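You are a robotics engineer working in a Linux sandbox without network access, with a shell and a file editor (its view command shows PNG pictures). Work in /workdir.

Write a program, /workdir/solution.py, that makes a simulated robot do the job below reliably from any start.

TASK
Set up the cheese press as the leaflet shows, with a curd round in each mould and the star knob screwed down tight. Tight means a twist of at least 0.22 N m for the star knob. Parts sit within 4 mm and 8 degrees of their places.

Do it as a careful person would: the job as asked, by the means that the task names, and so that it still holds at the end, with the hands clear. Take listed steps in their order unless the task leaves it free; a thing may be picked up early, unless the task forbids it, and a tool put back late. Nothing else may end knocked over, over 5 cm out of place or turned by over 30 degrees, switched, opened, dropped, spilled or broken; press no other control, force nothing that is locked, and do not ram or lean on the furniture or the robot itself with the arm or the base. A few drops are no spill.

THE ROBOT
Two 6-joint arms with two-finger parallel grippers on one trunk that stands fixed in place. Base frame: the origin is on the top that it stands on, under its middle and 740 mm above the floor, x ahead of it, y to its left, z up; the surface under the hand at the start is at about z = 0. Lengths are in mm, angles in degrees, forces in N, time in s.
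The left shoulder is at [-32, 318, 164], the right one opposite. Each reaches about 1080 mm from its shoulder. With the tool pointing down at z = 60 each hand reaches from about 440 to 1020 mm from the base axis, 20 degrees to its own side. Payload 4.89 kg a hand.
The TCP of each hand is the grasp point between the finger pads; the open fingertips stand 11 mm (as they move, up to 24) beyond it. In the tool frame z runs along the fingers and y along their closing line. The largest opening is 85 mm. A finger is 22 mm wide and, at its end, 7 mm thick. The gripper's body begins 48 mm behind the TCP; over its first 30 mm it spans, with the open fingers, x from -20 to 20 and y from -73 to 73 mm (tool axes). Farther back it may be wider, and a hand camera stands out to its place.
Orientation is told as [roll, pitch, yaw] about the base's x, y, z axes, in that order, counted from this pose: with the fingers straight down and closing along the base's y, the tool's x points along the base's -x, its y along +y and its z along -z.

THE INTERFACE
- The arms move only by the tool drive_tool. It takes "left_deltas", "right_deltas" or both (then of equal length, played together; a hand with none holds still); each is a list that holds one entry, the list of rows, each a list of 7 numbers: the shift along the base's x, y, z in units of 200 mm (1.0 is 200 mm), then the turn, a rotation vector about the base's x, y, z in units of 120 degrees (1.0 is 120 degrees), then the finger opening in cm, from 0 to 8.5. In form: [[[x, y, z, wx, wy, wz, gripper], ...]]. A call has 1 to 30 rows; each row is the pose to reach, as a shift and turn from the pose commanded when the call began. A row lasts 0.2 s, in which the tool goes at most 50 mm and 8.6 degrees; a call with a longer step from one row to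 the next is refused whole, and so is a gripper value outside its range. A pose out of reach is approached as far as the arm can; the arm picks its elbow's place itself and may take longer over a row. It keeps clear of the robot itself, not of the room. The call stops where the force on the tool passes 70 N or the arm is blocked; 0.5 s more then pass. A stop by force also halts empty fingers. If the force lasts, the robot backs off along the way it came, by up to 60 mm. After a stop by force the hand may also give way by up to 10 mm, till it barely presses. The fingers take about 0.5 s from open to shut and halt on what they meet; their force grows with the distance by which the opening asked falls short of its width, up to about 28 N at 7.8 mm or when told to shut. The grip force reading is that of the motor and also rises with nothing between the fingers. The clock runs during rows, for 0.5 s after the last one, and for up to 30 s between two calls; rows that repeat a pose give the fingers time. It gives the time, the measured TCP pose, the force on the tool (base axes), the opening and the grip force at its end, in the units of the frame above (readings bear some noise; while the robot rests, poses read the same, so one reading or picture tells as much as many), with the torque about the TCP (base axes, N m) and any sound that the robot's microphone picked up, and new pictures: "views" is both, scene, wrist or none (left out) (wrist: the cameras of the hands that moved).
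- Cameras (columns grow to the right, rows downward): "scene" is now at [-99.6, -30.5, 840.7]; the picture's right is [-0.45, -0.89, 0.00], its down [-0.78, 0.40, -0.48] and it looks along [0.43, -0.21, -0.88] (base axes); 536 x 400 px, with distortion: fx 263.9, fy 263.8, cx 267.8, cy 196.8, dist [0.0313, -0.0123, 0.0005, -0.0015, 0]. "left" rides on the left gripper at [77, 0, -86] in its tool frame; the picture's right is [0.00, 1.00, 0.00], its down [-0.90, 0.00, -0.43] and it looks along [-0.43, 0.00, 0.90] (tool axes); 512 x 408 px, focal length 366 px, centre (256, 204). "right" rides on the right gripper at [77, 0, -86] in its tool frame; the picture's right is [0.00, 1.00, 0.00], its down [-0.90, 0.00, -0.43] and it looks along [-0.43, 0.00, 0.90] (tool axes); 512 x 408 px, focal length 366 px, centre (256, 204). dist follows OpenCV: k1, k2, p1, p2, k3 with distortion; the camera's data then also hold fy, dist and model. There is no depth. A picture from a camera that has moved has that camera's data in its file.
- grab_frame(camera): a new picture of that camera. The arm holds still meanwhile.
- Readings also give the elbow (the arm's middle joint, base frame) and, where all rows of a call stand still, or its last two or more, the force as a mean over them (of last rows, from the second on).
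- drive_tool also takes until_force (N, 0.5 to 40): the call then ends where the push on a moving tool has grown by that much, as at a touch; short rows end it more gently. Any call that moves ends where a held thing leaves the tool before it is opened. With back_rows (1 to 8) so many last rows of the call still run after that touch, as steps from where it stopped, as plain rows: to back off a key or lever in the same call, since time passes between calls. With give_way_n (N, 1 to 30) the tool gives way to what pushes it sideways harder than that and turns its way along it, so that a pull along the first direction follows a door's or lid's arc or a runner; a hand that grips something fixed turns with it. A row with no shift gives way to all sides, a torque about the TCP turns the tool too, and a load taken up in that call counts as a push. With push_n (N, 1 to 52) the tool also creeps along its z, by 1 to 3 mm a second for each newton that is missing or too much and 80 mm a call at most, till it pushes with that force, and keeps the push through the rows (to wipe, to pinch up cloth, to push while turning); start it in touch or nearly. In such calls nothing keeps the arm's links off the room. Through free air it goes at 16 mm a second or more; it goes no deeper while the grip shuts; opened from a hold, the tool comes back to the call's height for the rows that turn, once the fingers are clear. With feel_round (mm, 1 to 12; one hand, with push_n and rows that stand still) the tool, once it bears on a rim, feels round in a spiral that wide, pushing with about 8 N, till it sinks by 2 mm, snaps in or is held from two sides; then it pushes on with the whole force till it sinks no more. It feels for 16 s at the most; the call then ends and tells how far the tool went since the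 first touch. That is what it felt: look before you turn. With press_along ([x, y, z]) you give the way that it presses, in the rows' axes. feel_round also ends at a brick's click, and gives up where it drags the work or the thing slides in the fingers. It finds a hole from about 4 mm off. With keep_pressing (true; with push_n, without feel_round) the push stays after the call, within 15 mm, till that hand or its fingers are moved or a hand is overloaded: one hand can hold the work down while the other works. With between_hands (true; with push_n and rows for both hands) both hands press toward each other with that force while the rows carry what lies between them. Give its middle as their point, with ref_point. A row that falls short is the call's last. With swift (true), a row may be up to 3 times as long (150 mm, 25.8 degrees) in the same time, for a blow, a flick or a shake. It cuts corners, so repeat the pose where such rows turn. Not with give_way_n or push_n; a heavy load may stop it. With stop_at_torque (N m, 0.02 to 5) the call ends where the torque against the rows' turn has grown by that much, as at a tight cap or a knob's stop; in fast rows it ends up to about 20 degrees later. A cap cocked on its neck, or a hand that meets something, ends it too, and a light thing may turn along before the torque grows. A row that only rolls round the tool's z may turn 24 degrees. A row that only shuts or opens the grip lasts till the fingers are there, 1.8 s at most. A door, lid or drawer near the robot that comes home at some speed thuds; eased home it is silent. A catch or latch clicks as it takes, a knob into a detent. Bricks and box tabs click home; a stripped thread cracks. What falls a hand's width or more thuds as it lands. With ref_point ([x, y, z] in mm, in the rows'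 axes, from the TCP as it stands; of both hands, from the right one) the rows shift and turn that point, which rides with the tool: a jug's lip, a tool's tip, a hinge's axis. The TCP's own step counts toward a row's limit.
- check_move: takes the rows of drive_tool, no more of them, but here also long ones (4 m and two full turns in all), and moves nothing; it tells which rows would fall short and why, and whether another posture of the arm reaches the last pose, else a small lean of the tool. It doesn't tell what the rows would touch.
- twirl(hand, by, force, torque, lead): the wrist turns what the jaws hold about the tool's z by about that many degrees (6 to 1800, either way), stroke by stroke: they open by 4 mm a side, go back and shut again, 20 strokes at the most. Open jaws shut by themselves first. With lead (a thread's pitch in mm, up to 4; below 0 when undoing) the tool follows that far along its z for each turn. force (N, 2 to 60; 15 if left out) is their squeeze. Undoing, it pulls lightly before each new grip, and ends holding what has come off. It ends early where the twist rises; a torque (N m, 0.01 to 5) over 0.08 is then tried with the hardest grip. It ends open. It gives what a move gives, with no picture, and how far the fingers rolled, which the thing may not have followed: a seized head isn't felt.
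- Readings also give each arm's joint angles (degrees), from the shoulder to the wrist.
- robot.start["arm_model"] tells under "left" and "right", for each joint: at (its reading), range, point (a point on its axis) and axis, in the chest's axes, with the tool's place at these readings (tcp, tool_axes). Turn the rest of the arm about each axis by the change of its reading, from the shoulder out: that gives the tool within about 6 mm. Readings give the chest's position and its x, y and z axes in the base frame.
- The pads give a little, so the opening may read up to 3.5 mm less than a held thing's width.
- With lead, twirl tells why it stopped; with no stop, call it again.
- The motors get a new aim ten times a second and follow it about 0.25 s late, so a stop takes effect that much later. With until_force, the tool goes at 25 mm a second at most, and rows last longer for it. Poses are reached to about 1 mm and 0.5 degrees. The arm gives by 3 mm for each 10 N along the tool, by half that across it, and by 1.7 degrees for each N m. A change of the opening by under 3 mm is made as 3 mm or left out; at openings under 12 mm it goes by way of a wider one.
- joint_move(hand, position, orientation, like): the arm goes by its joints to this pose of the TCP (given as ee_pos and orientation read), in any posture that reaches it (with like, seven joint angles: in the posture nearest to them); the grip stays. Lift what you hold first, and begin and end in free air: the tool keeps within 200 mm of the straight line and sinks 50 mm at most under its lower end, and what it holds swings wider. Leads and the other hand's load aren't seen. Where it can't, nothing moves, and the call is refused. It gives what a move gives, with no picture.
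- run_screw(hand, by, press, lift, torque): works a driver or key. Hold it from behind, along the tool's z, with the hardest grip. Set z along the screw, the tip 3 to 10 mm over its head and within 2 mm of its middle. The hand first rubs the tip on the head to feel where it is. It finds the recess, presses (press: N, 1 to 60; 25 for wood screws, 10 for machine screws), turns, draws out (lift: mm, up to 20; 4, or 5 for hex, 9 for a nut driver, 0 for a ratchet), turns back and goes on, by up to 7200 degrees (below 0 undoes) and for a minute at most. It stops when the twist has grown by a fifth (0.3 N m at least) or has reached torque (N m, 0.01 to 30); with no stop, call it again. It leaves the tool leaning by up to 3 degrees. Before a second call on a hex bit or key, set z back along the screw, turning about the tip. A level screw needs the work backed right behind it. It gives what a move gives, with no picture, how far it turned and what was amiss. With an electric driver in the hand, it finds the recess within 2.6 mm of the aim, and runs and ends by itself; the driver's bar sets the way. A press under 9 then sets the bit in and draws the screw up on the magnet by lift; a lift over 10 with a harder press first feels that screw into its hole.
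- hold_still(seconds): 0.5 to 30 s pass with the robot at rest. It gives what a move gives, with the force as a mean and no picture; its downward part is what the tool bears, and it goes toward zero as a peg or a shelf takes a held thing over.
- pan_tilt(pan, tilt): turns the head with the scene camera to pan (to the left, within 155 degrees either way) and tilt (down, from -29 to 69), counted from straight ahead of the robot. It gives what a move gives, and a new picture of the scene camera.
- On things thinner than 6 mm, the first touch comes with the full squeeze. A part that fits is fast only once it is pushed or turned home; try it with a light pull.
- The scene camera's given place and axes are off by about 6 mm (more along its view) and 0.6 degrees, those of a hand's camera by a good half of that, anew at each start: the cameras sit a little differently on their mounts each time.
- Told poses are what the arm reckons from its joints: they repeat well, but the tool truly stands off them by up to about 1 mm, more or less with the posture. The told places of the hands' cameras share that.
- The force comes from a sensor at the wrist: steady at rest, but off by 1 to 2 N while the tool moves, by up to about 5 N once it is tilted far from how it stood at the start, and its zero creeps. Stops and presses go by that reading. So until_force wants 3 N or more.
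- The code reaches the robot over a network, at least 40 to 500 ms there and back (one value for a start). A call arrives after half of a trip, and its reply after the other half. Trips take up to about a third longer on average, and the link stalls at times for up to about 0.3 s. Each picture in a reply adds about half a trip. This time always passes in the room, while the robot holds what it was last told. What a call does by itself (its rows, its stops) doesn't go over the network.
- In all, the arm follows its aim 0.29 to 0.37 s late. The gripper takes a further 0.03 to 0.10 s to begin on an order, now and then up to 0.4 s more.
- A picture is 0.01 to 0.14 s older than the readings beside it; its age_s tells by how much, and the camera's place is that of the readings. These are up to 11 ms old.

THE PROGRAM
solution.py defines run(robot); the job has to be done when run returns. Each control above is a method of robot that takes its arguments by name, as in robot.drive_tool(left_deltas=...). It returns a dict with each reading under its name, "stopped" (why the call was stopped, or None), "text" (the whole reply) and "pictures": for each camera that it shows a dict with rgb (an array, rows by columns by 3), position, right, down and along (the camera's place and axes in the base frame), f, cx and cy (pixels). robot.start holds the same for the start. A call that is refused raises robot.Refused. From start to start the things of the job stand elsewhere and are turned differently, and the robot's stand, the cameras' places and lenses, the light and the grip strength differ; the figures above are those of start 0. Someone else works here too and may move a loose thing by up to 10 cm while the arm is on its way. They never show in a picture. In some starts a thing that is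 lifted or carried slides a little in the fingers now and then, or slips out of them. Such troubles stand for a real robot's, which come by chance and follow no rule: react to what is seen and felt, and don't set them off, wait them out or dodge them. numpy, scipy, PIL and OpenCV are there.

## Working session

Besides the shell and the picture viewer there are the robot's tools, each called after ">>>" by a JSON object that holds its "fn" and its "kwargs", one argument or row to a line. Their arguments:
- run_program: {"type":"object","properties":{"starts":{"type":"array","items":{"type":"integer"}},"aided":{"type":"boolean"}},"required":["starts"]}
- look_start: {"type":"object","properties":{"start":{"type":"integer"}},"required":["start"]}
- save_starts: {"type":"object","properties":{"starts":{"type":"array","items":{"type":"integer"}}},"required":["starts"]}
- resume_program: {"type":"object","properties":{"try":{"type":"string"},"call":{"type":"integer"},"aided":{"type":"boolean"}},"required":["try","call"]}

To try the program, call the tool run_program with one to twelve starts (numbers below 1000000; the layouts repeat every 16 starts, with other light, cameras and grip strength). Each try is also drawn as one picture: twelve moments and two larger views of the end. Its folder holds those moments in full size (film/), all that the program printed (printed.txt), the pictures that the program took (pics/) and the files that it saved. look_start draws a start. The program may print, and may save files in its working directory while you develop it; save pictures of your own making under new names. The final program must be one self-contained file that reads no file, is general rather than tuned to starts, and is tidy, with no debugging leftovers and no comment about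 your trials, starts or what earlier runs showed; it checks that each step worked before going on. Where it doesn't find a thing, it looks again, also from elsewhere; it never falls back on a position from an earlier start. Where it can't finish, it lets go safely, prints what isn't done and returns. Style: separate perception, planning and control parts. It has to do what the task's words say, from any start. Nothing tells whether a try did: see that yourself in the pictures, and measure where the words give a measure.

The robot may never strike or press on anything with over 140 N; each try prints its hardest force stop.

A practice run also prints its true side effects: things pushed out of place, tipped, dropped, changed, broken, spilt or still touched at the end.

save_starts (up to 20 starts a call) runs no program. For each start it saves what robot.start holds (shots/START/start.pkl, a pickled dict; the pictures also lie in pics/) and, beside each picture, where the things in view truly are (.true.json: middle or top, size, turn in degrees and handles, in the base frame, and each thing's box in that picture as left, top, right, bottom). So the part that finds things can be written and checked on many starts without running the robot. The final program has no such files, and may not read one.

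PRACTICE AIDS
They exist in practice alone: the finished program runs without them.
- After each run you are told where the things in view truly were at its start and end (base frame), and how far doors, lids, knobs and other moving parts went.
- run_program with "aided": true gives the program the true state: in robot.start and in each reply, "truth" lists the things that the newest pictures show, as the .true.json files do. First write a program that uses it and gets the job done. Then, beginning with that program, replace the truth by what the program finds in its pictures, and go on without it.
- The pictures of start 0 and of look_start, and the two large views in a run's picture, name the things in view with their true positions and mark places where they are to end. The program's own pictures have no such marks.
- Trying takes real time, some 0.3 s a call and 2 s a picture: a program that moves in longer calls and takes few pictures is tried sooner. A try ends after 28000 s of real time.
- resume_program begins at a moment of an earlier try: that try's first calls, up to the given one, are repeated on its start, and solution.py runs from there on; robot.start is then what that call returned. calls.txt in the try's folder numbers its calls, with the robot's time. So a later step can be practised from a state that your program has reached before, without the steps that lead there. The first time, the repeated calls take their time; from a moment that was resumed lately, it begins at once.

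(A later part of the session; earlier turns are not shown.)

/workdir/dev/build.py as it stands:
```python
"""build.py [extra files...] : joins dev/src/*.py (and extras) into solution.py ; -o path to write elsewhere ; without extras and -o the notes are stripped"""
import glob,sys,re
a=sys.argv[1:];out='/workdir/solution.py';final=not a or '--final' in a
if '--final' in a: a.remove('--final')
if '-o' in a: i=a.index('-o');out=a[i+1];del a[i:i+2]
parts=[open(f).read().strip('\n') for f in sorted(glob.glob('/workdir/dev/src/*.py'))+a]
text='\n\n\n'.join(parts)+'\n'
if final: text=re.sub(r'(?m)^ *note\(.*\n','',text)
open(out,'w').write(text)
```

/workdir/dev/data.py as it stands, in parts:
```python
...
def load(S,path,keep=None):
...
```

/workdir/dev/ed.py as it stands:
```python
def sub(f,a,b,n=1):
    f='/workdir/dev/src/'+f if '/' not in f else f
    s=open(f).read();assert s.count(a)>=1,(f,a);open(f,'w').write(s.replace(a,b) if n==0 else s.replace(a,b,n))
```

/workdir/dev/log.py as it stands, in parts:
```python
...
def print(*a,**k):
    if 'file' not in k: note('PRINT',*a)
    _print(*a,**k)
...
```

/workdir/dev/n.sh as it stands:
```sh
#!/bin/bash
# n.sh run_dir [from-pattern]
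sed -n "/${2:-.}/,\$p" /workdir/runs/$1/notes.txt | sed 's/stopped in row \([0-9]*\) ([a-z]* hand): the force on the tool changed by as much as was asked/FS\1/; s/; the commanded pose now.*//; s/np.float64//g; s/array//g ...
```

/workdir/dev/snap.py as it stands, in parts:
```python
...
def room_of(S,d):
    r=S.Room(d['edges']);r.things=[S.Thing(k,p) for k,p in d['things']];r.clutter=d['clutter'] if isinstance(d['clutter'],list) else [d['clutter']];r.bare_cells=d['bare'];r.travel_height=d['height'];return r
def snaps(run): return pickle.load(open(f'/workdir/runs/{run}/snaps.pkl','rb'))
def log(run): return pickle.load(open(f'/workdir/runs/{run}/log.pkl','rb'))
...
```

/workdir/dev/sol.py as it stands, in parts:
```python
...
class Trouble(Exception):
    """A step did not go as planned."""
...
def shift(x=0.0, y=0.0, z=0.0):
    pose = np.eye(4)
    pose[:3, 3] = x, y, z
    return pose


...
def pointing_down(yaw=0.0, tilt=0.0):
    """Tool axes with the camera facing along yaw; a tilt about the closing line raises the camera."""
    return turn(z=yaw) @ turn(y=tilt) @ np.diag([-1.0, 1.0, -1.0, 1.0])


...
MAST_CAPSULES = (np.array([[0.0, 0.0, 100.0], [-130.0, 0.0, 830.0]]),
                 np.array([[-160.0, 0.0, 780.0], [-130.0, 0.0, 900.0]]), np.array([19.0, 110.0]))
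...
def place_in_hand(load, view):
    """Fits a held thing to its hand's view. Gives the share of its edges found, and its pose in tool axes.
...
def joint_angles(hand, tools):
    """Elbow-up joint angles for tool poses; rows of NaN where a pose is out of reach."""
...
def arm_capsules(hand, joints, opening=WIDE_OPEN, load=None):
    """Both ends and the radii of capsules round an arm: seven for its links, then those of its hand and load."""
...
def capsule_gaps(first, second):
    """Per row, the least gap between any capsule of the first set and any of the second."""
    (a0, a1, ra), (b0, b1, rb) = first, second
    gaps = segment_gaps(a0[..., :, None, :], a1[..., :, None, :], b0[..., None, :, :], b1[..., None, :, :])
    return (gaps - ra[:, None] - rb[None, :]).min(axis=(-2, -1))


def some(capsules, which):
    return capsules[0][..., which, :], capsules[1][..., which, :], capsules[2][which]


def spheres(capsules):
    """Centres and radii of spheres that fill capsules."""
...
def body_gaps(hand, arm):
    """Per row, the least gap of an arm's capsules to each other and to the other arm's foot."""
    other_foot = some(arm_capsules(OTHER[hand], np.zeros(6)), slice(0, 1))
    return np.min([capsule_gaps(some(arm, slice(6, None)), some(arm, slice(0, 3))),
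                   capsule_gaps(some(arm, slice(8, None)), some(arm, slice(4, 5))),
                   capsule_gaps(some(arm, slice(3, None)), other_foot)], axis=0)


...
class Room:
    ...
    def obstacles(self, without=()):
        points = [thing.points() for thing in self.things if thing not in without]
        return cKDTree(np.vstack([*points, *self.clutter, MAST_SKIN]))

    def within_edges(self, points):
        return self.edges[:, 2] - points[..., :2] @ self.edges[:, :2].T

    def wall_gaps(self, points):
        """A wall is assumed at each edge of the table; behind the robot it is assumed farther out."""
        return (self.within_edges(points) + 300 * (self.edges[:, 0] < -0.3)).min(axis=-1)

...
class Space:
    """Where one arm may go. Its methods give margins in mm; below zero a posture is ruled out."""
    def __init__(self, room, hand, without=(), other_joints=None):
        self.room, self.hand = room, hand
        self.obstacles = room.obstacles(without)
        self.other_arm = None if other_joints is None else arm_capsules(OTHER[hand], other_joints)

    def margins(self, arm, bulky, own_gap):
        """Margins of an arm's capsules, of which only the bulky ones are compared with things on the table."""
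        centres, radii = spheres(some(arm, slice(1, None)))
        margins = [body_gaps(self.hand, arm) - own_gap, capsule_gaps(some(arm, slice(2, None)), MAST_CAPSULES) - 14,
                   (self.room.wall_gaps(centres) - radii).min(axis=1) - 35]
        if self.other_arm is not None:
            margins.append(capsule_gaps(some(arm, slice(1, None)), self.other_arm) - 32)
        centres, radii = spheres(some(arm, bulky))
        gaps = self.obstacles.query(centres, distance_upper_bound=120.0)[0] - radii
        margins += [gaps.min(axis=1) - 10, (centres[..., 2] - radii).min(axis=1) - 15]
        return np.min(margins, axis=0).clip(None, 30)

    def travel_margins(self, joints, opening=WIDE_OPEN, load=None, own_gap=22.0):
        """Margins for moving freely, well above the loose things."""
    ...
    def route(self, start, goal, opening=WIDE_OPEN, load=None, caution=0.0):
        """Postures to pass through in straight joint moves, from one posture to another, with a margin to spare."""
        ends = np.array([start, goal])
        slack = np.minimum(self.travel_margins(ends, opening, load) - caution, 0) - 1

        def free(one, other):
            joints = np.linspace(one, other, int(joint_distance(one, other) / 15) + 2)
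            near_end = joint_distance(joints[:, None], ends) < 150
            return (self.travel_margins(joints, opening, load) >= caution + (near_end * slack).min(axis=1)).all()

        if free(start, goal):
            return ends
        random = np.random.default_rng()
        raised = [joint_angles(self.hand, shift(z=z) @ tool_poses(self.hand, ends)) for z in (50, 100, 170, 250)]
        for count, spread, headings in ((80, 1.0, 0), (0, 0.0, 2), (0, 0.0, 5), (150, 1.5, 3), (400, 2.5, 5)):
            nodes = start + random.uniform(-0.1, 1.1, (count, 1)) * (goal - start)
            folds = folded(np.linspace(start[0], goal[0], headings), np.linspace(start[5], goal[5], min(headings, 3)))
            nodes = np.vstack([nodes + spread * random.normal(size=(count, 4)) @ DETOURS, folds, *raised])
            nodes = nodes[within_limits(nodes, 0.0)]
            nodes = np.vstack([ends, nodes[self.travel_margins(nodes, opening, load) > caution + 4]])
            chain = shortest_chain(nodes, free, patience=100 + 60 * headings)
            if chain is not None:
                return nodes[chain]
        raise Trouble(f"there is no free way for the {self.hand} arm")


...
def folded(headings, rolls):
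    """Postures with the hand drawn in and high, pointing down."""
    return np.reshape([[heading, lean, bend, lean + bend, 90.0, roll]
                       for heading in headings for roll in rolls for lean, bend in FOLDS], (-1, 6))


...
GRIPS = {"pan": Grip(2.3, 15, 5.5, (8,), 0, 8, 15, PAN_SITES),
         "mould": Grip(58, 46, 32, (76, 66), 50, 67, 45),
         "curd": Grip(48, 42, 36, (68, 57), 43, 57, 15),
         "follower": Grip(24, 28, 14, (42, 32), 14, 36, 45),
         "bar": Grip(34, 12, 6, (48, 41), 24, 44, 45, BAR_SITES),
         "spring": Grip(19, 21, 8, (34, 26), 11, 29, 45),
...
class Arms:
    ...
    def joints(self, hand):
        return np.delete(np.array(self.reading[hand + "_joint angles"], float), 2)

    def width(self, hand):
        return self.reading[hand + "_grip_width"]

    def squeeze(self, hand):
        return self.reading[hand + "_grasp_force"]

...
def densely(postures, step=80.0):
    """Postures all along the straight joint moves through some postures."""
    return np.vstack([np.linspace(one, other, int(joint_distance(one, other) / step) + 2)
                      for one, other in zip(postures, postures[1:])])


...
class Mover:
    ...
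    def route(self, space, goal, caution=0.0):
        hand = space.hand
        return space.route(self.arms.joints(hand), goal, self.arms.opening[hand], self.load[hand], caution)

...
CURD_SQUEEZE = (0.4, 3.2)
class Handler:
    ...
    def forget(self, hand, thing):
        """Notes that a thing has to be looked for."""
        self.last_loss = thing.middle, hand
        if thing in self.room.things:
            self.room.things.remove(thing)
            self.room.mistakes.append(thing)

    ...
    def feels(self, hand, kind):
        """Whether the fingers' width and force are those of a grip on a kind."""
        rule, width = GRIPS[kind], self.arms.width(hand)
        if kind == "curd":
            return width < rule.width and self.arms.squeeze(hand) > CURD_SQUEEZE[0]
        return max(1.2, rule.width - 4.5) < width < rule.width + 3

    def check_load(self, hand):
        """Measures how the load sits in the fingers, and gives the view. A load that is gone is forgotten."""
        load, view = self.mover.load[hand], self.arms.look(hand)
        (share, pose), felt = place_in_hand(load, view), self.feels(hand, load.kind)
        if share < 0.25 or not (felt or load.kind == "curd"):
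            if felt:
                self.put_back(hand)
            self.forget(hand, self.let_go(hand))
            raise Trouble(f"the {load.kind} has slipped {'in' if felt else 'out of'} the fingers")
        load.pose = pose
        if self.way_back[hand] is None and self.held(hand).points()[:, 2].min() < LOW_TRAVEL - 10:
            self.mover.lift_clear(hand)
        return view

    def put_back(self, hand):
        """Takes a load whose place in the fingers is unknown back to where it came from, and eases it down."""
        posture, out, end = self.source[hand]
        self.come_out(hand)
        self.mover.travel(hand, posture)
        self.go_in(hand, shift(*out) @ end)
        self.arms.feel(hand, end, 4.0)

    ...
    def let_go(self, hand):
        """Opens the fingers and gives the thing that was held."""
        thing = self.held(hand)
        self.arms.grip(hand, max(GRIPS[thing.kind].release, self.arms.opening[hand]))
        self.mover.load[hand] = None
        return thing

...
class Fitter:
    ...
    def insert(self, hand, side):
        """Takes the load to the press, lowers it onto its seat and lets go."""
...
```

```bash
cd /workdir/dev; export OMP_NUM_THREADS=1 OPENBLAS_NUM_THREADS=1; grep -n "wall_gaps\|\.route(" src/*; cat src/27_survey.py
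```

```text
src/25_room.py:49:    def wall_gaps(self, points):
src/25_room.py:70:                   (self.room.wall_gaps(centres) - radii).min(axis=1) - 35]
src/45_moves.py:30:        return space.route(self.arms.joints(hand), goal, self.arms.opening[hand], self.load[hand], caution)
src/45_moves.py:38:                return self.arms.follow(hand, self.route(self.space(hand), goal, caution))
src/45_moves.py:43:        self.make_room(hand, densely(self.route(Space(self.room, hand), goal)))
# =============================================================================
# PLANNING: where to look from
# =============================================================================

class Survey:
    """Chooses high viewpoints, one after another, until the table has been seen all over."""

    def __init__(self, room, optics):
        self.room, self.optics = room, optics
        steps = np.arange(-1200.0, 1201.0, 30.0)
        cells = at_height(lattice(steps, steps), 0.0)
        from_feet = np.min([np.linalg.norm((cells - FOOT[hand])[:, :2], axis=1) for hand in HANDS], axis=0)
        on_table = room.within_edges(cells).min(axis=1) > 20
        self.cells = cells[on_table & (from_feet > 95) & (from_feet < 950) & (np.hypot(*cells.T[:2]) > 55)]
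        self.need = np.ones(len(self.cells))
        self.joints, self.shown = np.zeros((0, 6)), np.zeros((0, len(self.cells)))

    def shown_by(self, camera):
        return camera.shows(self.cells + 10 * UP, 25) & camera.shows(self.cells + 40 * UP, 15)

    def mark(self, view, worth=1.0):
        """Lowers the need to see what a view has shown, and most where it shows the bare table."""
        shown = self.shown_by(view)
        bare = view.bare(self.cells[:, None] + at_height(lattice(*[np.arange(-28.0, 29.0, 7.0)] * 2), 0.0)).all(axis=1)
        self.need[shown & bare] *= 0.05
        self.need[shown] *= 1 - 0.75 * worth

    def prepare(self, hand, other_joints):
        """Lists the postures that look down from high up, and which cells each one shows."""
        spots = self.cells[(self.cells[:, :2] % 90 == 0).all(axis=1)]
        tools = np.array([shift(x, y, 335.0) @ pointing_down(yaw + 30 * (index % 2), 25.0)
                          for index, (x, y, _) in enumerate(spots) for yaw in range(0, 360, 60)])
        joints = joint_angles(hand, tools)
        free = Space(self.room, hand, other_joints=other_joints).travel_margins(joints) > 18
        ones, others, radii = some(arm_capsules(hand, joints[free]), slice(0, 3))
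        other_ones, other_others, _ = some(arm_capsules(OTHER[hand], other_joints), slice(0, 3))
        cameras = [Camera(tool @ self.optics[hand].camera_in_tool, self.optics[hand].lens, tool,
                          capsules=[(one, other, radii), (other_ones[0], other_others[0], radii)])
                   for tool, one, other in zip(tools[free], ones, others)]
        self.joints = joints[free]
        self.shown = np.reshape([self.shown_by(camera) for camera in cameras], (-1, len(self.cells)))

    def next_posture(self, now, least_gain):
        """The posture most worth a picture, if one is left."""
        gains = self.shown @ self.need
        if not (gains > least_gain).any():
            return None
        best = np.argmax(np.where(gains > least_gain, gains / (joint_distance(self.joints, now) + 1200), 0))
        self.shown[joint_distance(self.joints, self.joints[best]) < 100] = False
        return self.joints[best]


def postures_round(space, thing):
    """Postures that look at a thing from all round, from near and far, in the order of the wrist's roll."""
    top, postures = (*thing.middle[:2], thing.points()[:, 2].max()), []
    for sector in range(6):
        tools = np.array([shift(*top) @ pointing_down(60 * sector + yaw) @ shift(-aside, 0, -height)
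                          for height in ((70.0, 110.0), (150.0, 110.0))[sector % 2]
                          for aside in (35.0, 0.0, 70.0) for yaw in (0, 20, -20)])
        joints = joint_angles(space.hand, tools)
        postures += list(joints[space.travel_margins(joints) > 5][:1])
    return np.reshape(sorted(postures, key=lambda posture: posture[5]), (-1, 6))


def calibration_postures(space, things):
    """Postures round the first of the large things that can be looked at from nearly all sides."""
    best = np.zeros((0, 6))
    large = [thing for kind in INVENTORY if kind != "leaflet" for thing in things if thing.kind == kind]
    for thing in large[:5]:
        if len(best) < 5:
            best = max(best, postures_round(space, thing), key=len)
    return best


def viewing_posture(space, hover, load, guides, optics):
    """A posture near a pose from which the tops of some things show past the load."""
    tops = np.vstack([thinned(moved(guide.pose, points[points[:, 2] > points[:, 2].max() - 13]), 20)
                      for guide in guides for points in [EDGES[guide.kind][0]]])
    offsets = lattice([0.0, -35.0, -70.0], [0.0, -30.0, 30.0, -60.0, 60.0])
    ahead = unit(hover[:3, 0] * (1, 1, 0))
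    tools = np.array([shift(*(x * ahead + y * np.cross(UP, ahead))) @ hover for x, y in offsets])
    joints, merits = joint_angles(space.hand, tools), -np.linalg.norm(offsets, axis=1) / 400
    for index, tool in enumerate(tools):
        camera = Camera(tool @ optics.camera_in_tool, optics.lens, tool, GRIPS[load.kind].width)
        behind_load = hidden(camera.pose[:3, 3], tops, tool @ load.pose, SHAPES[load.kind], 8.0)
        merits[index] += np.mean(camera.shows(tops, 30) & ~behind_load)
    margins = space.travel_margins(joints, GRIPS[load.kind].width, load)
    return joints[np.argmax(merits - 10 * (margins < min(0, margins[0])))]
```

```bash
cd /workdir/dev; export OMP_NUM_THREADS=1 OPENBLAS_NUM_THREADS=1; python3 - <<'E'
from ed import sub
sub('src/25_room.py','''    def wall_gaps(self, points):
        """A wall is assumed at each edge of the table; behind the robot it is assumed farther out."""
        return (self.within_edges(points) + 300 * (self.edges[:, 0] < -0.3)).min(axis=-1)
''','''    def wall_margins(self, arm):
        """An arm's margins to a wall assumed at each edge of the table; behind the robot it is assumed farther out."""
        centres, radii = spheres(some(arm, slice(1, None)))
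        return (self.within_edges(centres) - radii[:, None]).min(axis=1) + 300 * (self.edges[:, 0] < -0.3) - 35
''')
sub('src/25_room.py','''        self.obstacles = room.obstacles(without)
''','''        self.obstacles, self.leeway = room.obstacles(without), 0.0
''')
sub('src/25_room.py','''        centres, radii = spheres(some(arm, slice(1, None)))
        margins = [body_gaps(self.hand, arm) - own_gap, capsule_gaps(some(arm, slice(2, None)), MAST_CAPSULES) - 14,
                   (self.room.wall_gaps(centres) - radii).min(axis=1) - 35]
''','''        margins = [body_gaps(self.hand, arm) - own_gap, capsule_gaps(some(arm, slice(2, None)), MAST_CAPSULES) - 14,
                   (self.room.wall_margins(arm) + self.leeway).min(axis=1)]
''')
sub('src/25_room.py','''        """Postures to pass through in straight joint moves, from one posture to another, with a margin to spare."""
        ends = np.array([start, goal])
''','''        """Postures to pass through in straight joint moves, from one posture to another, with a margin to spare.

        An arm that sets out from beyond the table's edge shows that no wall stands so near there.
        """
        self.leeway = -self.room.wall_margins(arm_capsules(self.hand, start, opening, load)).clip(None, 0)
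        ends = np.array([start, goal])
''')
sub('src/55_handle.py','''        rule, width = GRIPS[kind], self.arms.width(hand)
        if kind == "curd":
            return width < rule.width and self.arms.squeeze(hand) > CURD_SQUEEZE[0]
        return max(1.2, rule.width - 4.5) < width < rule.width + 3
''','''        rule, width = GRIPS[kind], self.arms.width(hand)
        if kind == "curd":
            return width < rule.width and self.arms.squeeze(hand) > CURD_SQUEEZE[0]
        return max(1.2, rule.width - 4.5) < width < rule.width + 3

    def is_empty(self, hand, kind):
        """Whether the fingers have closed as far as they were told, with nothing to hold them apart."""
        return not self.feels(hand, kind) and self.arms.width(hand) < GRIPS[kind].hold + 2
''')
sub('src/55_handle.py','''        (share, pose), felt = place_in_hand(load, view), self.feels(hand, load.kind)
        if share < 0.25 or not (felt or load.kind == "curd"):
            if felt:
                self.put_back(hand)
            self.forget(hand, self.let_go(hand))
            raise Trouble(f"the {load.kind} has slipped {'in' if felt else 'out of'} the fingers")
''','''        (share, pose), empty = place_in_hand(load, view), self.is_empty(hand, load.kind)
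        if share < 0.25 or not (self.feels(hand, load.kind) or load.kind == "curd"):
            if not empty:
                self.put_back(hand)
            self.forget(hand, self.let_go(hand))
            raise Trouble(f"the {load.kind} has slipped {'out of' if empty else 'in'} the fingers")
''')
E
python3 build.py -o sol.py; cat > t36.py <<'E'
import sys,time;sys.path.insert(0,'/workdir/dev')
import snap,numpy as np,sol as S
from sol import *
np.set_printoptions(precision=1,suppress=True,linewidth=200)
run='047_start78';L=snap.log(run);sn=snap.snaps(run)
room=snap.room_of(S,sn[187])
l=L[-1];q=snap.joints(l,'right');ql=folded([0],[-70])[-1]
for x,y,yaw in [(286,-502,0),(400,-300,90),(500,-500,-60),(230,-50,170),(0,-650,0),(600,-650,40)]:
    g=joint_angles('right',shift(x,y,200)@pointing_down(yaw))[0];sp=Space(room,'right',(),ql)
    print(g,sp.travel_margins(g),end=' ')
    for c in (0,12):
        try: r=sp.route(q,g,caution=c);print(len(r),Space(room,'right',(),ql).travel_margins(densely(r,120)),end='')
        except Trouble as e: print(e,end='')
    print()
E
python3 t36.py; grep -h "slipped" -B3 ../runs/04[1-7]*/notes.txt | grep " held" | awk '{print $NF}' | tr '\n' ' '
```

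```text
[-53.8 -43.2 137.8  94.6  90.  -53.8] [30.] 2 [-124.8  -82.4  -37.4    8.8   30.    30.    30.    30. ]2 [-124.8  -82.4  -37.4    8.8   30.    30.    30.    30. ]
[ -2.4 -18.8 127.3 108.5  90.  -92.4] [30.] 2 [-124.8 -100.9  -67.9  -26.7   21.6   30.    30.    30.    30.    30.    30.    30. ]2 [-124.8 -100.9  -67.9  -26.7   21.6   30.    30.    30.    30.    30.    30.    30. ]
[-27.7  -5.1 116.8 111.7  90.   32.3] [30.] 2 [-124.8 -112.2  -89.8  -58.   -17.1   30.    30.    30.    30. ]2 [-124.8 -112.2  -89.8  -58.   -17.1   30.    30.    30.    30. ]
[  46.1  -11.1  121.9  110.8   90.  -123.9] [-15.4] 2 [-124.8 -103.5  -71.5  -29.6    6.8   30.    30.    30.    30.    30.    30.    30.    30.    30.    30.    30.   -15.4]2 [-124.8 -103.5  -71.5  -29.6    6.8   30.    30.    30.    30.    30.    30.    30.    30.    30.    30.    30.   -15.4]
[-138.9  -43.9  138.    94.1   90.  -138.9] [30.] 2 [-124.8 -105.5  -83.1  -58.7  -33.3   -7.9   16.5   30. ]2 [-124.8 -105.5  -83.1  -58.7  -33.3   -7.9   16.5   30. ]
[-36.3  14.   96.  110.   90.  -76.3] [14.6] 3 [-124.8 -123.4 -112.6  -91.6  -60.2  -32.2  -32.2  -17.7   -3.5   14.6]3 [-124.8 -114.   -96.3  -71.9  -40.8   -3.5   -3.5   -2.1    6.9    6.7   14.6]
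one. 42.0 one. 18.3 one. 18.3 one. 18.3 one. 42.9 one. 48.6 one. 50.0 one. 42.9 50.0 one. 42.0 one. 0.0 one. 0.0 one. 14.4 one. 0.0 one. 50.4 one. 41.9 5.6 42.5 
```

```bash
cd /workdir/dev; python3 build.py log.py; cp -r src /tmp/src_048
```

```text
(no output)
```

>>> {"fn": "run_program", "kwargs": {
  "starts": [78,94,102,73,80,83,92,87]
}}

```text
start 78: the program ran to its end; ended at 842 s after 334 calls; force stops 0; side effects: none; picture: runs/048_start78/film.png
truly, at the start (base frame, mm): drip pan middle [206.0, 220.0, 12.0], turned -88.0 degrees; cheese mould middle [437.0, 268.0, 28.0], turned 53.0 degrees; curd round middle [286.0, -501.0, 23.0], turned -150.0 degrees; wooden follower middle [449.0, -284.0, 26.0], turned -44.0 degrees; cheese mould middle [49.0, 187.0, 28.0], turned -79.0 degrees; curd round middle [202.0, -437.0, 26.0], turned 34.0 degrees; wooden follower middle [422.0, -190.0, 26.0], turned 86.0 degrees; press bar middle [417.0, 26.0, 8.0], turned 34.0 degrees; press spring middle [276.0, -362.0, 9.0], turned 91.0 degrees; thrust washer middle [199.0, -315.0, 11.0], turned 29.0 degrees; star knob middle [28.0, -148.0, 11.0], turned -158.0 degrees; leaflet middle [723.0, -71.0, 133.0], turned -70.0 degrees
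truly, at the end (base frame, mm): drip pan middle [234.0, -49.0, 37.0], turned 90.0 degrees; cheese mould middle [235.0, 3.0, 57.0], turned -53.0 degrees; curd round middle [233.0, -101.0, 55.0], turned 0.0 degrees; wooden follower middle [235.0, 2.0, 104.0], turned 32.0 degrees; cheese mould middle [234.0, -101.0, 57.0], turned 11.0 degrees; curd round middle [235.0, 4.0, 55.0], turned 19.0 degrees; wooden follower middle [234.0, -102.0, 104.0], turned 28.0 degrees; press bar middle [234.0, -51.0, 120.0], turned 90.0 degrees; press spring middle [233.0, -51.0, 143.0], turned 166.0 degrees; thrust washer middle [234.0, -50.0, 163.0], turned 89.0 degrees; star knob middle [234.0, -50.0, 178.0], turned 54.0 degrees; press base middle [234.0, -50.0, 91.0], turned -90.0 degrees; drying board middle [333.0, -311.0, 14.0], turned -90.0 degrees; cheese slate middle [212.0, -336.0, 3.0], turned -96.0 degrees
A rest was left out: there is no free way for the left arm.
A rest was left out: there is no free way for the left arm.
A rest was left out: there is no free way for the left arm.
Setback: the pan is not between the fingers.
The press is set up and its knob is tight.

start 94: the program ran to its end; ended at 951 s after 334 calls; force stops 0; side effects: none; picture: runs/048_start94/film.png
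truly, at the start (base frame, mm): drip pan middle [206.0, 220.0, 12.0], turned -88.0 degrees; cheese mould middle [437.0, 268.0, 28.0], turned 53.0 degrees; curd round middle [286.0, -501.0, 23.0], turned -150.0 degrees; wooden follower middle [449.0, -284.0, 26.0], turned -44.0 degrees; cheese mould middle [49.0, 187.0, 28.0], turned -79.0 degrees; wooden follower middle [422.0, -190.0, 26.0], turned 86.0 degrees; press bar middle [417.0, 26.0, 8.0], turned 34.0 degrees; press spring middle [276.0, -362.0, 9.0], turned 91.0 degrees; thrust washer middle [199.0, -315.0, 11.0], turned 29.0 degrees; star knob middle [28.0, -148.0, 11.0], turned -158.0 degrees; leaflet middle [723.0, -71.0, 133.0], turned -70.0 degrees; press base middle [234.0, -50.0, 91.0], turned -90.0 degrees; drying board middle [333.0, -311.0, 14.0], turned -90.0 degrees
truly, at the end (base frame, mm): drip pan middle [233.0, -51.0, 37.0], turned -90.0 degrees; cheese mould middle [232.0, -103.0, 57.0], turned -36.0 degrees; wooden follower middle [234.0, 1.0, 104.0], turned -29.0 degrees; cheese mould middle [233.0, 0.0, 57.0], turned -78.0 degrees; curd round middle [234.0, 0.0, 56.0], turned 34.0 degrees; wooden follower middle [232.0, -103.0, 104.0], turned 86.0 degrees; press bar middle [234.0, -50.0, 120.0], turned 89.0 degrees; press spring middle [234.0, -49.0, 143.0], turned -179.0 degrees; thrust washer middle [233.0, -50.0, 163.0], turned 119.0 degrees; star knob middle [234.0, -50.0, 178.0], turned 72.0 degrees; press base middle [234.0, -50.0, 91.0], turned -90.0 degrees; drying board middle [333.0, -311.0, 14.0], turned -90.0 degrees; cheese slate middle [212.0, -336.0, 3.0], turned -96.0 degrees
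The press is set up and its knob is tight.

start 102: the program ran to its end; ended at 913 s after 363 calls; force stops 0; side effects: none; picture: runs/048_start102/film.png
truly, at the start (base frame, mm): drip pan middle [13.0, -299.0, 12.0], turned 38.0 degrees; cheese mould middle [322.0, -46.0, 28.0], turned -60.0 degrees; curd round middle [440.0, -448.0, 26.0], turned 11.0 degrees; cheese mould middle [85.0, -79.0, 28.0], turned 178.0 degrees; curd round middle [451.0, -642.0, 23.0], turned 105.0 degrees; wooden follower middle [603.0, -582.0, 26.0], turned -12.0 degrees; press bar middle [378.0, -166.0, 8.0], turned -179.0 degrees; press spring middle [682.0, -437.0, 15.0], turned 81.0 degrees; thrust washer middle [576.0, -320.0, 5.0], turned -162.0 degrees; star knob middle [436.0, -291.0, 11.0], turned 27.0 degrees; leaflet middle [643.0, -59.0, 133.0], turned -59.0 degrees; cheese slate middle [442.0, -511.0, 3.0], turned -20.0 degrees; drying board middle [547.0, -400.0, 14.0], turned -45.0 degrees; press base middle [272.0, -294.0, 91.0], turned -45.0 degrees
truly, at the end (base frame, mm): drip pan middle [271.0, -295.0, 37.0], turned 134.0 degrees; cheese mould middle [235.0, -257.0, 57.0], turned -121.0 degrees; wooden follower middle [235.0, -256.0, 104.0], turned 106.0 degrees; cheese mould middle [308.0, -332.0, 57.0], turned -95.0 degrees; wooden follower middle [307.0, -332.0, 104.0], turned 92.0 degrees; press bar middle [271.0, -295.0, 120.0], turned 134.0 degrees; thrust washer middle [271.0, -294.0, 163.0], turned 167.0 degrees; star knob middle [271.0, -295.0, 178.0], turned -99.0 degrees; press base middle [271.0, -295.0, 91.0], turned -46.0 degrees; cheese slate middle [442.0, -511.0, 3.0], turned -20.0 degrees; drying board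 middle [547.0, -400.0, 14.0], turned -45.0 degrees
Setback: the pan has slipped in the fingers.
Setback: something is in the way of the curd.
Setback: the curd has slipped out of the fingers.
Setback: the left arm was stopped: stopped in row 5 (left hand): the held thing left the tool; the commanded pose is now the measured one.
Setback: the bar has slipped out of the fingers.
The press is set up and its knob is tight.

start 73: the program ran to its end; ended at 922 s after 328 calls; force stops 0; side effects: none; picture: runs/048_start73/film.png
truly, at the start (base frame, mm): drip pan middle [51.0, -157.0, 12.0], turned 49.0 degrees; cheese mould middle [213.0, -22.0, 28.0], turned 42.0 degrees; curd round middle [453.0, -460.0, 23.0], turned -140.0 degrees; wooden follower middle [461.0, -216.0, 26.0], turned -70.0 degrees; cheese mould middle [238.0, 131.0, 28.0], turned -41.0 degrees; wooden follower middle [422.0, -111.0, 26.0], turned 70.0 degrees; press bar middle [352.0, 54.0, 8.0], turned 62.0 degrees; press spring middle [379.0, -550.0, 15.0], turned -110.0 degrees; thrust washer middle [389.0, -53.0, 5.0], turned 56.0 degrees; star knob middle [572.0, -326.0, 19.0], turned 9.0 degrees; leaflet middle [637.0, 80.0, 133.0], turned -45.0 degrees; cheese slate middle [257.0, -442.0, 3.0], turned -75.0 degrees; press base middle [272.0, -223.0, 91.0], turned -45.0 degrees; drying board middle [596.0, -304.0, 14.0], turned -37.0 degrees
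truly, at the end (base frame, mm): drip pan middle [272.0, -223.0, 37.0], turned -45.0 degrees; cheese mould middle [236.0, -187.0, 57.0], turned -109.0 degrees; curd round middle [308.0, -262.0, 56.0], turned -109.0 degrees; wooden follower middle [308.0, -261.0, 104.0], turned -100.0 degrees; cheese mould middle [308.0, -261.0, 57.0], turned -71.0 degrees; curd round middle [234.0, -186.0, 55.0], turned -50.0 degrees; wooden follower middle [236.0, -186.0, 104.0], turned 39.0 degrees; press bar middle [272.0, -223.0, 120.0], turned -46.0 degrees; press spring middle [271.0, -223.0, 143.0], turned -52.0 degrees; thrust washer middle [272.0, -223.0, 163.0], turned 27.0 degrees; star knob middle [271.0, -224.0, 178.0], turned -80.0 degrees; press base middle [271.0, -224.0, 91.0], turned -45.0 degrees; cheese slate middle [257.0, -442.0, 3.0], turned -75.0 degrees
Setback: the hand was stopped on its way to the curd.
Setback: no hand can take the knob as it was seen.
The press is set up and its knob is tight.

start 80: the program ran to its end; ended at 817 s after 314 calls; force stops 0; side effects: none; picture: runs/048_start80/film.png
truly, at the start (base frame, mm): drip pan middle [60.0, -118.0, 12.0], turned 53.0 degrees; cheese mould middle [268.0, -57.0, 28.0], turned -157.0 degrees; curd round middle [384.0, -526.0, 29.0], turned -169.0 degrees; wooden follower middle [420.0, -155.0, 26.0], turned 22.0 degrees; cheese mould middle [303.0, 35.0, 28.0], turned 138.0 degrees; curd round middle [690.0, -471.0, 23.0], turned 179.0 degrees; wooden follower middle [598.0, -561.0, 26.0], turned 71.0 degrees; press bar middle [358.0, -102.0, 8.0], turned 38.0 degrees; press spring middle [363.0, -217.0, 15.0], turned -99.0 degrees; thrust washer middle [436.0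, -573.0, 11.0], turned -108.0 degrees; star knob middle [465.0, -336.0, 11.0], turned -60.0 degrees; cheese slate middle [399.0, -516.0, 3.0], turned -40.0 degrees; leaflet middle [705.0, -54.0, 133.0], turned -44.0 degrees; press base middle [272.0, -294.0, 91.0], turned -45.0 degrees; drying board middle [561.0, -376.0, 14.0], turned -35.0 degrees
truly, at the end (base frame, mm): drip pan middle [271.0, -294.0, 37.0], turned -45.0 degrees; cheese mould middle [234.0, -257.0, 57.0], turned 143.0 degrees; curd round middle [235.0, -255.0, 55.0], turned -153.0 degrees; wooden follower middle [234.0, -257.0, 104.0], turned 23.0 degrees; cheese mould middle [308.0, -331.0, 57.0], turned -162.0 degrees; curd round middle [307.0, -330.0, 55.0], turned -121.0 degrees; wooden follower middle [308.0, -330.0, 104.0], turned 101.0 degrees; press bar middle [272.0, -294.0, 120.0], turned -45.0 degrees; press spring middle [272.0, -295.0, 143.0], turned -86.0 degrees; thrust washer middle [271.0, -293.0, 163.0], turned 163.0 degrees; star knob middle [271.0, -294.0, 178.0], turned 180.0 degrees; press base middle [271.0, -294.0, 91.0], turned -45.0 degrees; cheese slate middle [399.0, -516.0, 3.0], turned -40.0 degrees; drying board middle [561.0, -376.0, 14.0], turned -35.0 degrees
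The press is set up and its knob is tight.

start 83: the program ran to its end; ended at 4552 s after 1927 calls; force stops 0; side effects: none; picture: runs/048_start83/film.png
truly, at the start (base frame, mm): drip pan middle [71.0, -96.0, 12.0], turned 53.0 degrees; cheese mould middle [347.0, -108.0, 28.0], turned -162.0 degrees; curd round middle [316.0, -572.0, 23.0], turned -156.0 degrees; wooden follower middle [534.0, -185.0, 26.0], turned -33.0 degrees; cheese mould middle [251.0, -17.0, 28.0], turned 33.0 degrees; curd round middle [603.0, -240.0, 23.0], turned 176.0 degrees; wooden follower middle [392.0, -523.0, 26.0], turned 79.0 degrees; press bar middle [169.0, -342.0, 8.0], turned -58.0 degrees; press spring middle [400.0, -428.0, 9.0], turned 137.0 degrees; thrust washer middle [518.0, -328.0, 13.0], turned -144.0 degrees; star knob middle [644.0, -449.0, 11.0], turned 92.0 degrees; leaflet middle [567.0, 105.0, 133.0], turned -27.0 degrees; press base middle [271.0, -224.0, 91.0], turned -45.0 degrees; drying board middle [510.0, -289.0, 14.0], turned -48.0 degrees
truly, at the end (base frame, mm): drip pan middle [271.0, -222.0, 37.0], turned -45.0 degrees; cheese mould middle [235.0, -186.0, 57.0], turned 138.0 degrees; curd round middle [251.0, -593.0, 23.0], turned -156.0 degrees; wooden follower middle [534.0, -185.0, 26.0], turned -33.0 degrees; cheese mould middle [308.0, -259.0, 57.0], turned 108.0 degrees; curd round middle [306.0, -259.0, 56.0], turned 147.0 degrees; wooden follower middle [392.0, -523.0, 26.0], turned 79.0 degrees; press spring middle [400.0, -428.0, 9.0], turned 137.0 degrees; milk jug middle [229.0, 576.0, 50.0], turned -33.0 degrees
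Setback: the curd is not between the fingers.
Setback: the curd is not where it was seen.
Setback: the curd was not found.
Setback: the curd was not found.
Setback: the curd was not found.
Setback: the curd was not found.
Setback: the curd was not found.
Setback: the curd was not found.
Setback: the curd was not found.
A viewpoint was left out: there is no free way for the left arm.
Setback: the curd was not found.
Setback: the curd was not found.
Setback: the curd was not found.
Setback: the curd was not found.
Setback: the curd was not found.
Setback: the curd was not found.
A viewpoint was left out: there is no free way for the left arm.
A viewpoint was left out: there is no free way for the left arm.
A viewpoint was left out: there is no free way for the left arm.
A viewpoint was left out: there is no free way for the left arm.
A viewpoint was left out: there is no free way for the left arm.
A viewpoint was left out: there is no free way for the left arm.
A viewpoint was left out: there is no free way for the left arm.
Setback: the curd was not found.
A viewpoint was left out: there is no free way for the left arm.
Setback: the curd was not found.
Setback: the curd was not found.
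Setback: the curd was not found.
Setback: the curd was not found.
Stopped: the curd could not be fitted. Not done: curd, follower, follower, bar, spring, washer, knob.

start 92: the program ran to its end; ended at 924 s after 357 calls; force stops 0; side effects: none; picture: runs/048_start92/film.png
truly, at the start (base frame, mm): drip pan middle [16.0, -240.0, 12.0], turned 128.0 degrees; cheese mould middle [88.0, 149.0, 28.0], turned -132.0 degrees; curd round middle [368.0, -372.0, 29.0], turned -48.0 degrees; wooden follower middle [424.0, -312.0, 26.0], turned -45.0 degrees; cheese mould middle [198.0, -9.0, 28.0], turned -93.0 degrees; curd round middle [482.0, -445.0, 29.0], turned 91.0 degrees; wooden follower middle [573.0, -121.0, 26.0], turned 172.0 degrees; press bar middle [438.0, -124.0, 8.0], turned -67.0 degrees; press spring middle [372.0, -161.0, 15.0], turned 59.0 degrees; star knob middle [538.0, -544.0, 11.0], turned 74.0 degrees; cheese slate middle [411.0, -420.0, 3.0], turned -45.0 degrees; press base middle [272.0, -223.0, 91.0], turned -45.0 degrees; drying board middle [547.0, -330.0, 14.0], turned -45.0 degrees; leaflet middle [682.0, 102.0, 133.0], turned -45.0 degrees
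truly, at the end (base frame, mm): drip pan middle [272.0, -224.0, 37.0], turned -45.0 degrees; cheese mould middle [235.0, -187.0, 57.0], turned 48.0 degrees; wooden follower middle [309.0, -261.0, 104.0], turned -30.0 degrees; cheese mould middle [309.0, -261.0, 57.0], turned 131.0 degrees; curd round middle [235.0, -186.0, 55.0], turned -180.0 degrees; wooden follower middle [235.0, -187.0, 104.0], turned 142.0 degrees; press bar middle [271.0, -224.0, 120.0], turned -45.0 degrees; press spring middle [270.0, -224.0, 143.0], turned 59.0 degrees; thrust washer middle [271.0, -223.0, 163.0], turned -91.0 degrees; star knob middle [271.0, -224.0, 178.0], turned -2.0 degrees; press base middle [271.0, -224.0, 91.0], turned -45.0 degrees; cheese slate middle [411.0, -420.0, 3.0], turned -45.0 degrees; drying board middle [547.0, -330.0, 14.0], turned -45.0 degrees
Setback: the pan sits badly in the fingers.
Setback: the pan sits badly in the fingers.
Setback: the pan sits badly in the fingers.
Setback: the pan is not where it was seen.
Setback: something is in the way of the curd.
Setback: the curd has slipped out of the fingers.
Setback: the left arm was stopped: stopped in row 6 (left hand): the held thing left the tool; the commanded pose is now the measured one.
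Setback: the bar has slipped out of the fingers.
The press is set up and its knob is tight.

start 87: the program ran to its end; ended at 890 s after 330 calls; force stops 0; side effects: none; picture: runs/048_start87/film.png
truly, at the start (base frame, mm): drip pan middle [0.0, -229.0, 12.0], turned -89.0 degrees; cheese mould middle [228.0, 116.0, 28.0], turned -71.0 degrees; wooden follower middle [480.0, -168.0, 26.0], turned 91.0 degrees; cheese mould middle [180.0, -7.0, 28.0], turned -169.0 degrees; curd round middle [603.0, -480.0, 23.0], turned 175.0 degrees; wooden follower middle [493.0, -384.0, 26.0], turned -46.0 degrees; press bar middle [317.0, -124.0, 8.0], turned -45.0 degrees; press spring middle [667.0, -261.0, 15.0], turned -22.0 degrees; thrust washer middle [415.0, -94.0, 5.0], turned -81.0 degrees; star knob middle [340.0, -594.0, 11.0], turned 49.0 degrees; leaflet middle [614.0, 39.0, 133.0], turned -47.0 degrees; cheese slate middle [411.0, -420.0, 3.0], turned -45.0 degrees; press base middle [272.0, -223.0, 91.0], turned -45.0 degrees; drying board middle [547.0, -330.0, 14.0], turned -45.0 degrees
truly, at the end (base frame, mm): drip pan middle [271.0, -224.0, 37.0], turned -45.0 degrees; cheese mould middle [234.0, -189.0, 57.0], turned 5.0 degrees; curd round middle [308.0, -259.0, 56.0], turned -10.0 degrees; wooden follower middle [308.0, -261.0, 104.0], turned 90.0 degrees; cheese mould middle [308.0, -260.0, 57.0], turned 132.0 degrees; wooden follower middle [233.0, -189.0, 104.0], turned -4.0 degrees; press bar middle [270.0, -224.0, 120.0], turned -44.0 degrees; press spring middle [271.0, -226.0, 143.0], turned -38.0 degrees; star knob middle [271.0, -224.0, 178.0], turned 0.0 degrees; press base middle [271.0, -224.0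, 91.0], turned -45.0 degrees; cheese slate middle [411.0, -420.0, 3.0], turned -45.0 degrees; drying board middle [547.0, -330.0, 14.0], turned -45.0 degrees
Setback: the left arm was stopped: stopped in row 5 (left hand): the held thing left the tool; the commanded pose is now the measured one.
Setback: the mould has slipped out of the fingers.
A rest was left out: there is no free way for the right arm.
A rest was left out: there is no free way for the right arm.
A rest was left out: there is no free way for the right arm.
The press is set up and its knob is tight.
```

```bash
cd /workdir; for r in 048_start102 048_start92 048_start87 047_start71; do echo == $r; dev/n.sh $r "STEP pan" 170 | sed '/STEP mould/q' | grep -v "A rest was" | head -32; done
```

```text
== 048_start102
77@198 STEP pan
77@198 plan pan left 0 0 30 55
80@207 locate pan [[0.83, 0.83]]
80@207 hover pan 1.1 [14. -300.2 -0.5] 0.0
83@215 down 0.77 [0.6 0.2 1.3]
84@216 grip {} z 30.4 F [-0.1, 0.0, 1.2] T [0.14, -0.12, -0.01] w 2.7 29.6 
86@218 held [0.15, 0.05, 0.15, 0.06] 80 0.19 [3.1 -2.5 6.1] [0. 0.3 0.4] 3.5
90@227 grip {} z 137.5 F [0.2, 0.4, 0.1] T [-0.07, 0.02, -0.03] w 8.1 0.1 
90@227 PRINT Setback: the pan has slipped in the fingers.
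107@252 locate pan [[0.82, 0.82], [0.78, 0.82], [0.78, 0.82], [0.78, 0.82], [0.78, 0.82], [0.78, 0.82], [0.78, 0.82]]
107@252 find 150.0 left 8 []
107@252 plan pan left 0 0 23 61
109@262 locate pan [[0.82, 0.82], [0.72, 0.76], [0.74, 0.78], [0.75, 0.79], [0.77, 0.81], [0.77, 0.81], [0.78, 0.82]]
109@262 hover pan 1.0 [17.3 -267.3 -0.1] 0.0
112@270 down 0.74 [0.5 0.1 0.9]
113@271 grip {} z 30.2 F [-0.4, -0.3, 0.2] T [0.13, -0.07, -0.03] w 2.7 29.2 
115@273 held [0.79, 0.68, 0.8, 0.69] 6 0.8 [0.1 1. -0. ] [-0. 0. -0.1] 2.7
117@279 held [0.45, 0.45, 0.51, 0.53] 44 0.56 [-1.5 -0.7 0.2] [0. 0.7 0.5] 2.7
117@279 guide base 0.76 [0.5 -0.1 -0.2]
120@285 held [0.71, 0.62, 0.72, 0.61] 6 0.72 [0.2 -0.5 0. ] [0. -0. 0.2] 2.7
122@289 lowered 147.0 0.5
123@295 lowered 10.0 -0.3
124@298 lowered 0.0 0.5
125@300 grip {} z 55.8 F [0.0, 0.0, 0.2] T [-0.02, 0.01, -0.02] w 8.1 0.1 
127@303 placed 1 0.81 [0.6 0.1 -0.2] [-0.2 -0.2 -0.4] [1.0]
127@303 STEP mould
== 048_start92
76@207 STEP pan
76@207 plan pan left 0 0 30 55
76@207 rest right [-160. -22. 62. 40. 90. 120.] 27
79@214 locate pan [[0.87, 0.87]]
79@214 hover pan 0.9 [14.4 -239.9 -0.8] 0.0
82@221 down 0.81 [-0.1 -0.1 1.2]
83@223 grip {} z 29.8 F [0.3, -0.7, 0.7] T [0.07, 0.01, 0.04] w 2.9 29.2 
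85@225 held [0.27, 0.17, 0.3, 0.2] 80 0.31 [39.8 -0.6 22. ] [-0.4 83.5 -0.4] 3.6
86@229 PRINT Setback: the pan sits badly in the fingers.
87@229 held [0.46, 0.41, 0.38, 0.48] 30 0.59 [-2.9 0.7 -0.3] [1.3 -0.1 0.2] 3.2
87@229 PRINT Setback: the pan sits badly in the fingers.
88@229 held [0.66, 0.55, 0.66, 0.57] 6 0.66 [0.1 -0. -0.6] [-0. 0. 0.] 3.2
88@229 PRINT Setback: the pan sits badly in the fingers.
89@229 held [0.67, 0.56, 0.65, 0.5] 6 0.67 [0.1 0. -0.9] [-0. 0. -0.] 3.2
92@241 held [0.46, 0.34, 0.42, 0.32] 44 0.53 [2.3 3.1 1. ] [-0.5 1.6 -0.1] 2.9
96@252 grip {} z 100.7 F [0.7, -1.0, -0.6] T [0.05, 0.03, 0.15] w 7.9 0.1 
97@254 plan pan left 0 0 30 60
99@257 locate pan [[0.18, 0.18], [0.2, 0.24], [0.23, 0.27], [0.17, 0.21], [0.19, 0.23], [0.2, 0.24], [0.19, 0.23]]
99@257 PRINT Setback: the pan is not where it was seen.
107@268 locate pan [[0.84, 0.84]]
107@268 find 150.0 left 4 []
107@268 plan pan left 0 0 18 52
109@274 locate pan [[0.85, 0.85]]
109@274 hover pan 1.2 [401.8 208.7 0.3] 0.0
112@281 down 0.74 [-0.2 -0.2 0.7]
113@282 grip {} z 29.8 F [0.8, -0.6, 0.7] T [0.09, 0.04, -0.02] w 2.9 29.8 
115@285 held [0.45, 0.52, 0.58, 0.53] 30 0.58 [0.8 1.5 0.1] [-0. -0. -0.4] 2.9
117@290 held [0.43, 0.34, 0.45, 0.45] 44 0.67 [1.9 -1.6 5.5] [-0.2 7.1 0.6] 2.9
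117@290 guide base 0.78 [0.5 0.1 -0.1]
120@295 held [0.76, 0.7, 0.76, 0.69] 6 0.76 [-0.2 0.2 0.1] [-0.1 -0. -0.1] 2.9
122@299 lowered 147.0 -0.2
123@306 lowered 10.0 0.5
== 048_start87
77@206 STEP pan
77@206 plan pan left 0 0 30 61
79@214 locate pan [[0.89, 0.89]]
79@214 hover pan 1.4 [-1.3 -230.8 -0.6] 0.0
82@222 down 0.75 [-0.1 0.4 1.4]
83@224 grip {} z 30.5 F [0.8, 0.7, 0.7] T [-0.04, 0.13, 0.0] w 2.8 28.7 
85@226 held [0.35, 0.3, 0.39, 0.28] 44 0.47 [5.7 -0.1 10.6] [-0.1 19.4 -0.3] 2.8
85@226 rest right [-160. -22. 62. 40. 90. -119.7] 40
88@233 held [0.62, 0.6, 0.62, 0.61] 30 0.62 [0.2 -0.7 -0.1] [0.2 0.1 0.4] 2.8
88@233 guide base 0.77 [0.1 -0.2 -0.1]
91@239 held [0.66, 0.56, 0.66, 0.58] 6 0.66 [-0.3 -0.2 0.1] [0. -0. 0.] 2.8
93@243 lowered 147.0 -0.7
94@250 lowered 10.0 1.0
95@253 lowered 0.0 0.5
96@254 grip {} z 56.1 F [1.6, -0.5, 2.3] T [-0.04, 0.08, 0.04] w 8.0 0.0 
98@258 placed 1 0.84 [-0.2 -0.9 0.1] [-0.1 -0.1 0.3] [0.99]
98@258 STEP mould
== 047_start71
83@216 STEP pan
83@216 plan pan left 0 0 30 60
85@224 locate pan [[0.85, 0.85]]
85@224 hover pan 1.1 [-0.2 -231. -0.6] 0.0
88@231 down 0.79 [-0.2 0.5 1.1]
89@232 grip {} z 29.4 F [-0.3, 3.2, 7.0] T [0.17, 0.03, -0.04] w 2.8 37.9 
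91@234 held [0.37, 0.26, 0.37, 0.26] 44 0.59 [4.7 0.6 10.6] [-0.4 18.8 -0.3] 2.8
91@234 rest right [-160. -22. 62. 40. 90. 119.6] 50
94@242 held [0.83, 0.73, 0.83, 0.73] 6 0.83 [-0. -0.7 0. ] [0.1 0.1 0.3] 2.8
94@242 guide base 0.78 [0.3 -0.2 0.3]
97@246 held [0.84, 0.75, 0.84, 0.75] 6 0.84 [0.1 0. -0. ] [-0. 0. -0.1] 2.8
99@250 lowered 147.0 0.0
100@256 lowered 10.0 0.0
101@259 lowered 0.0 0.4
102@261 grip {} z 55.5 F [2.9, 1.5, 0.2] T [-0.18, 0.13, -0.06] w 7.6 0.1 
104@264 placed 1 0.82 [-0.1 -1.4 -0.2] [-0.1 -0.3 -0.1] [0.99]
104@264 STEP mould
```

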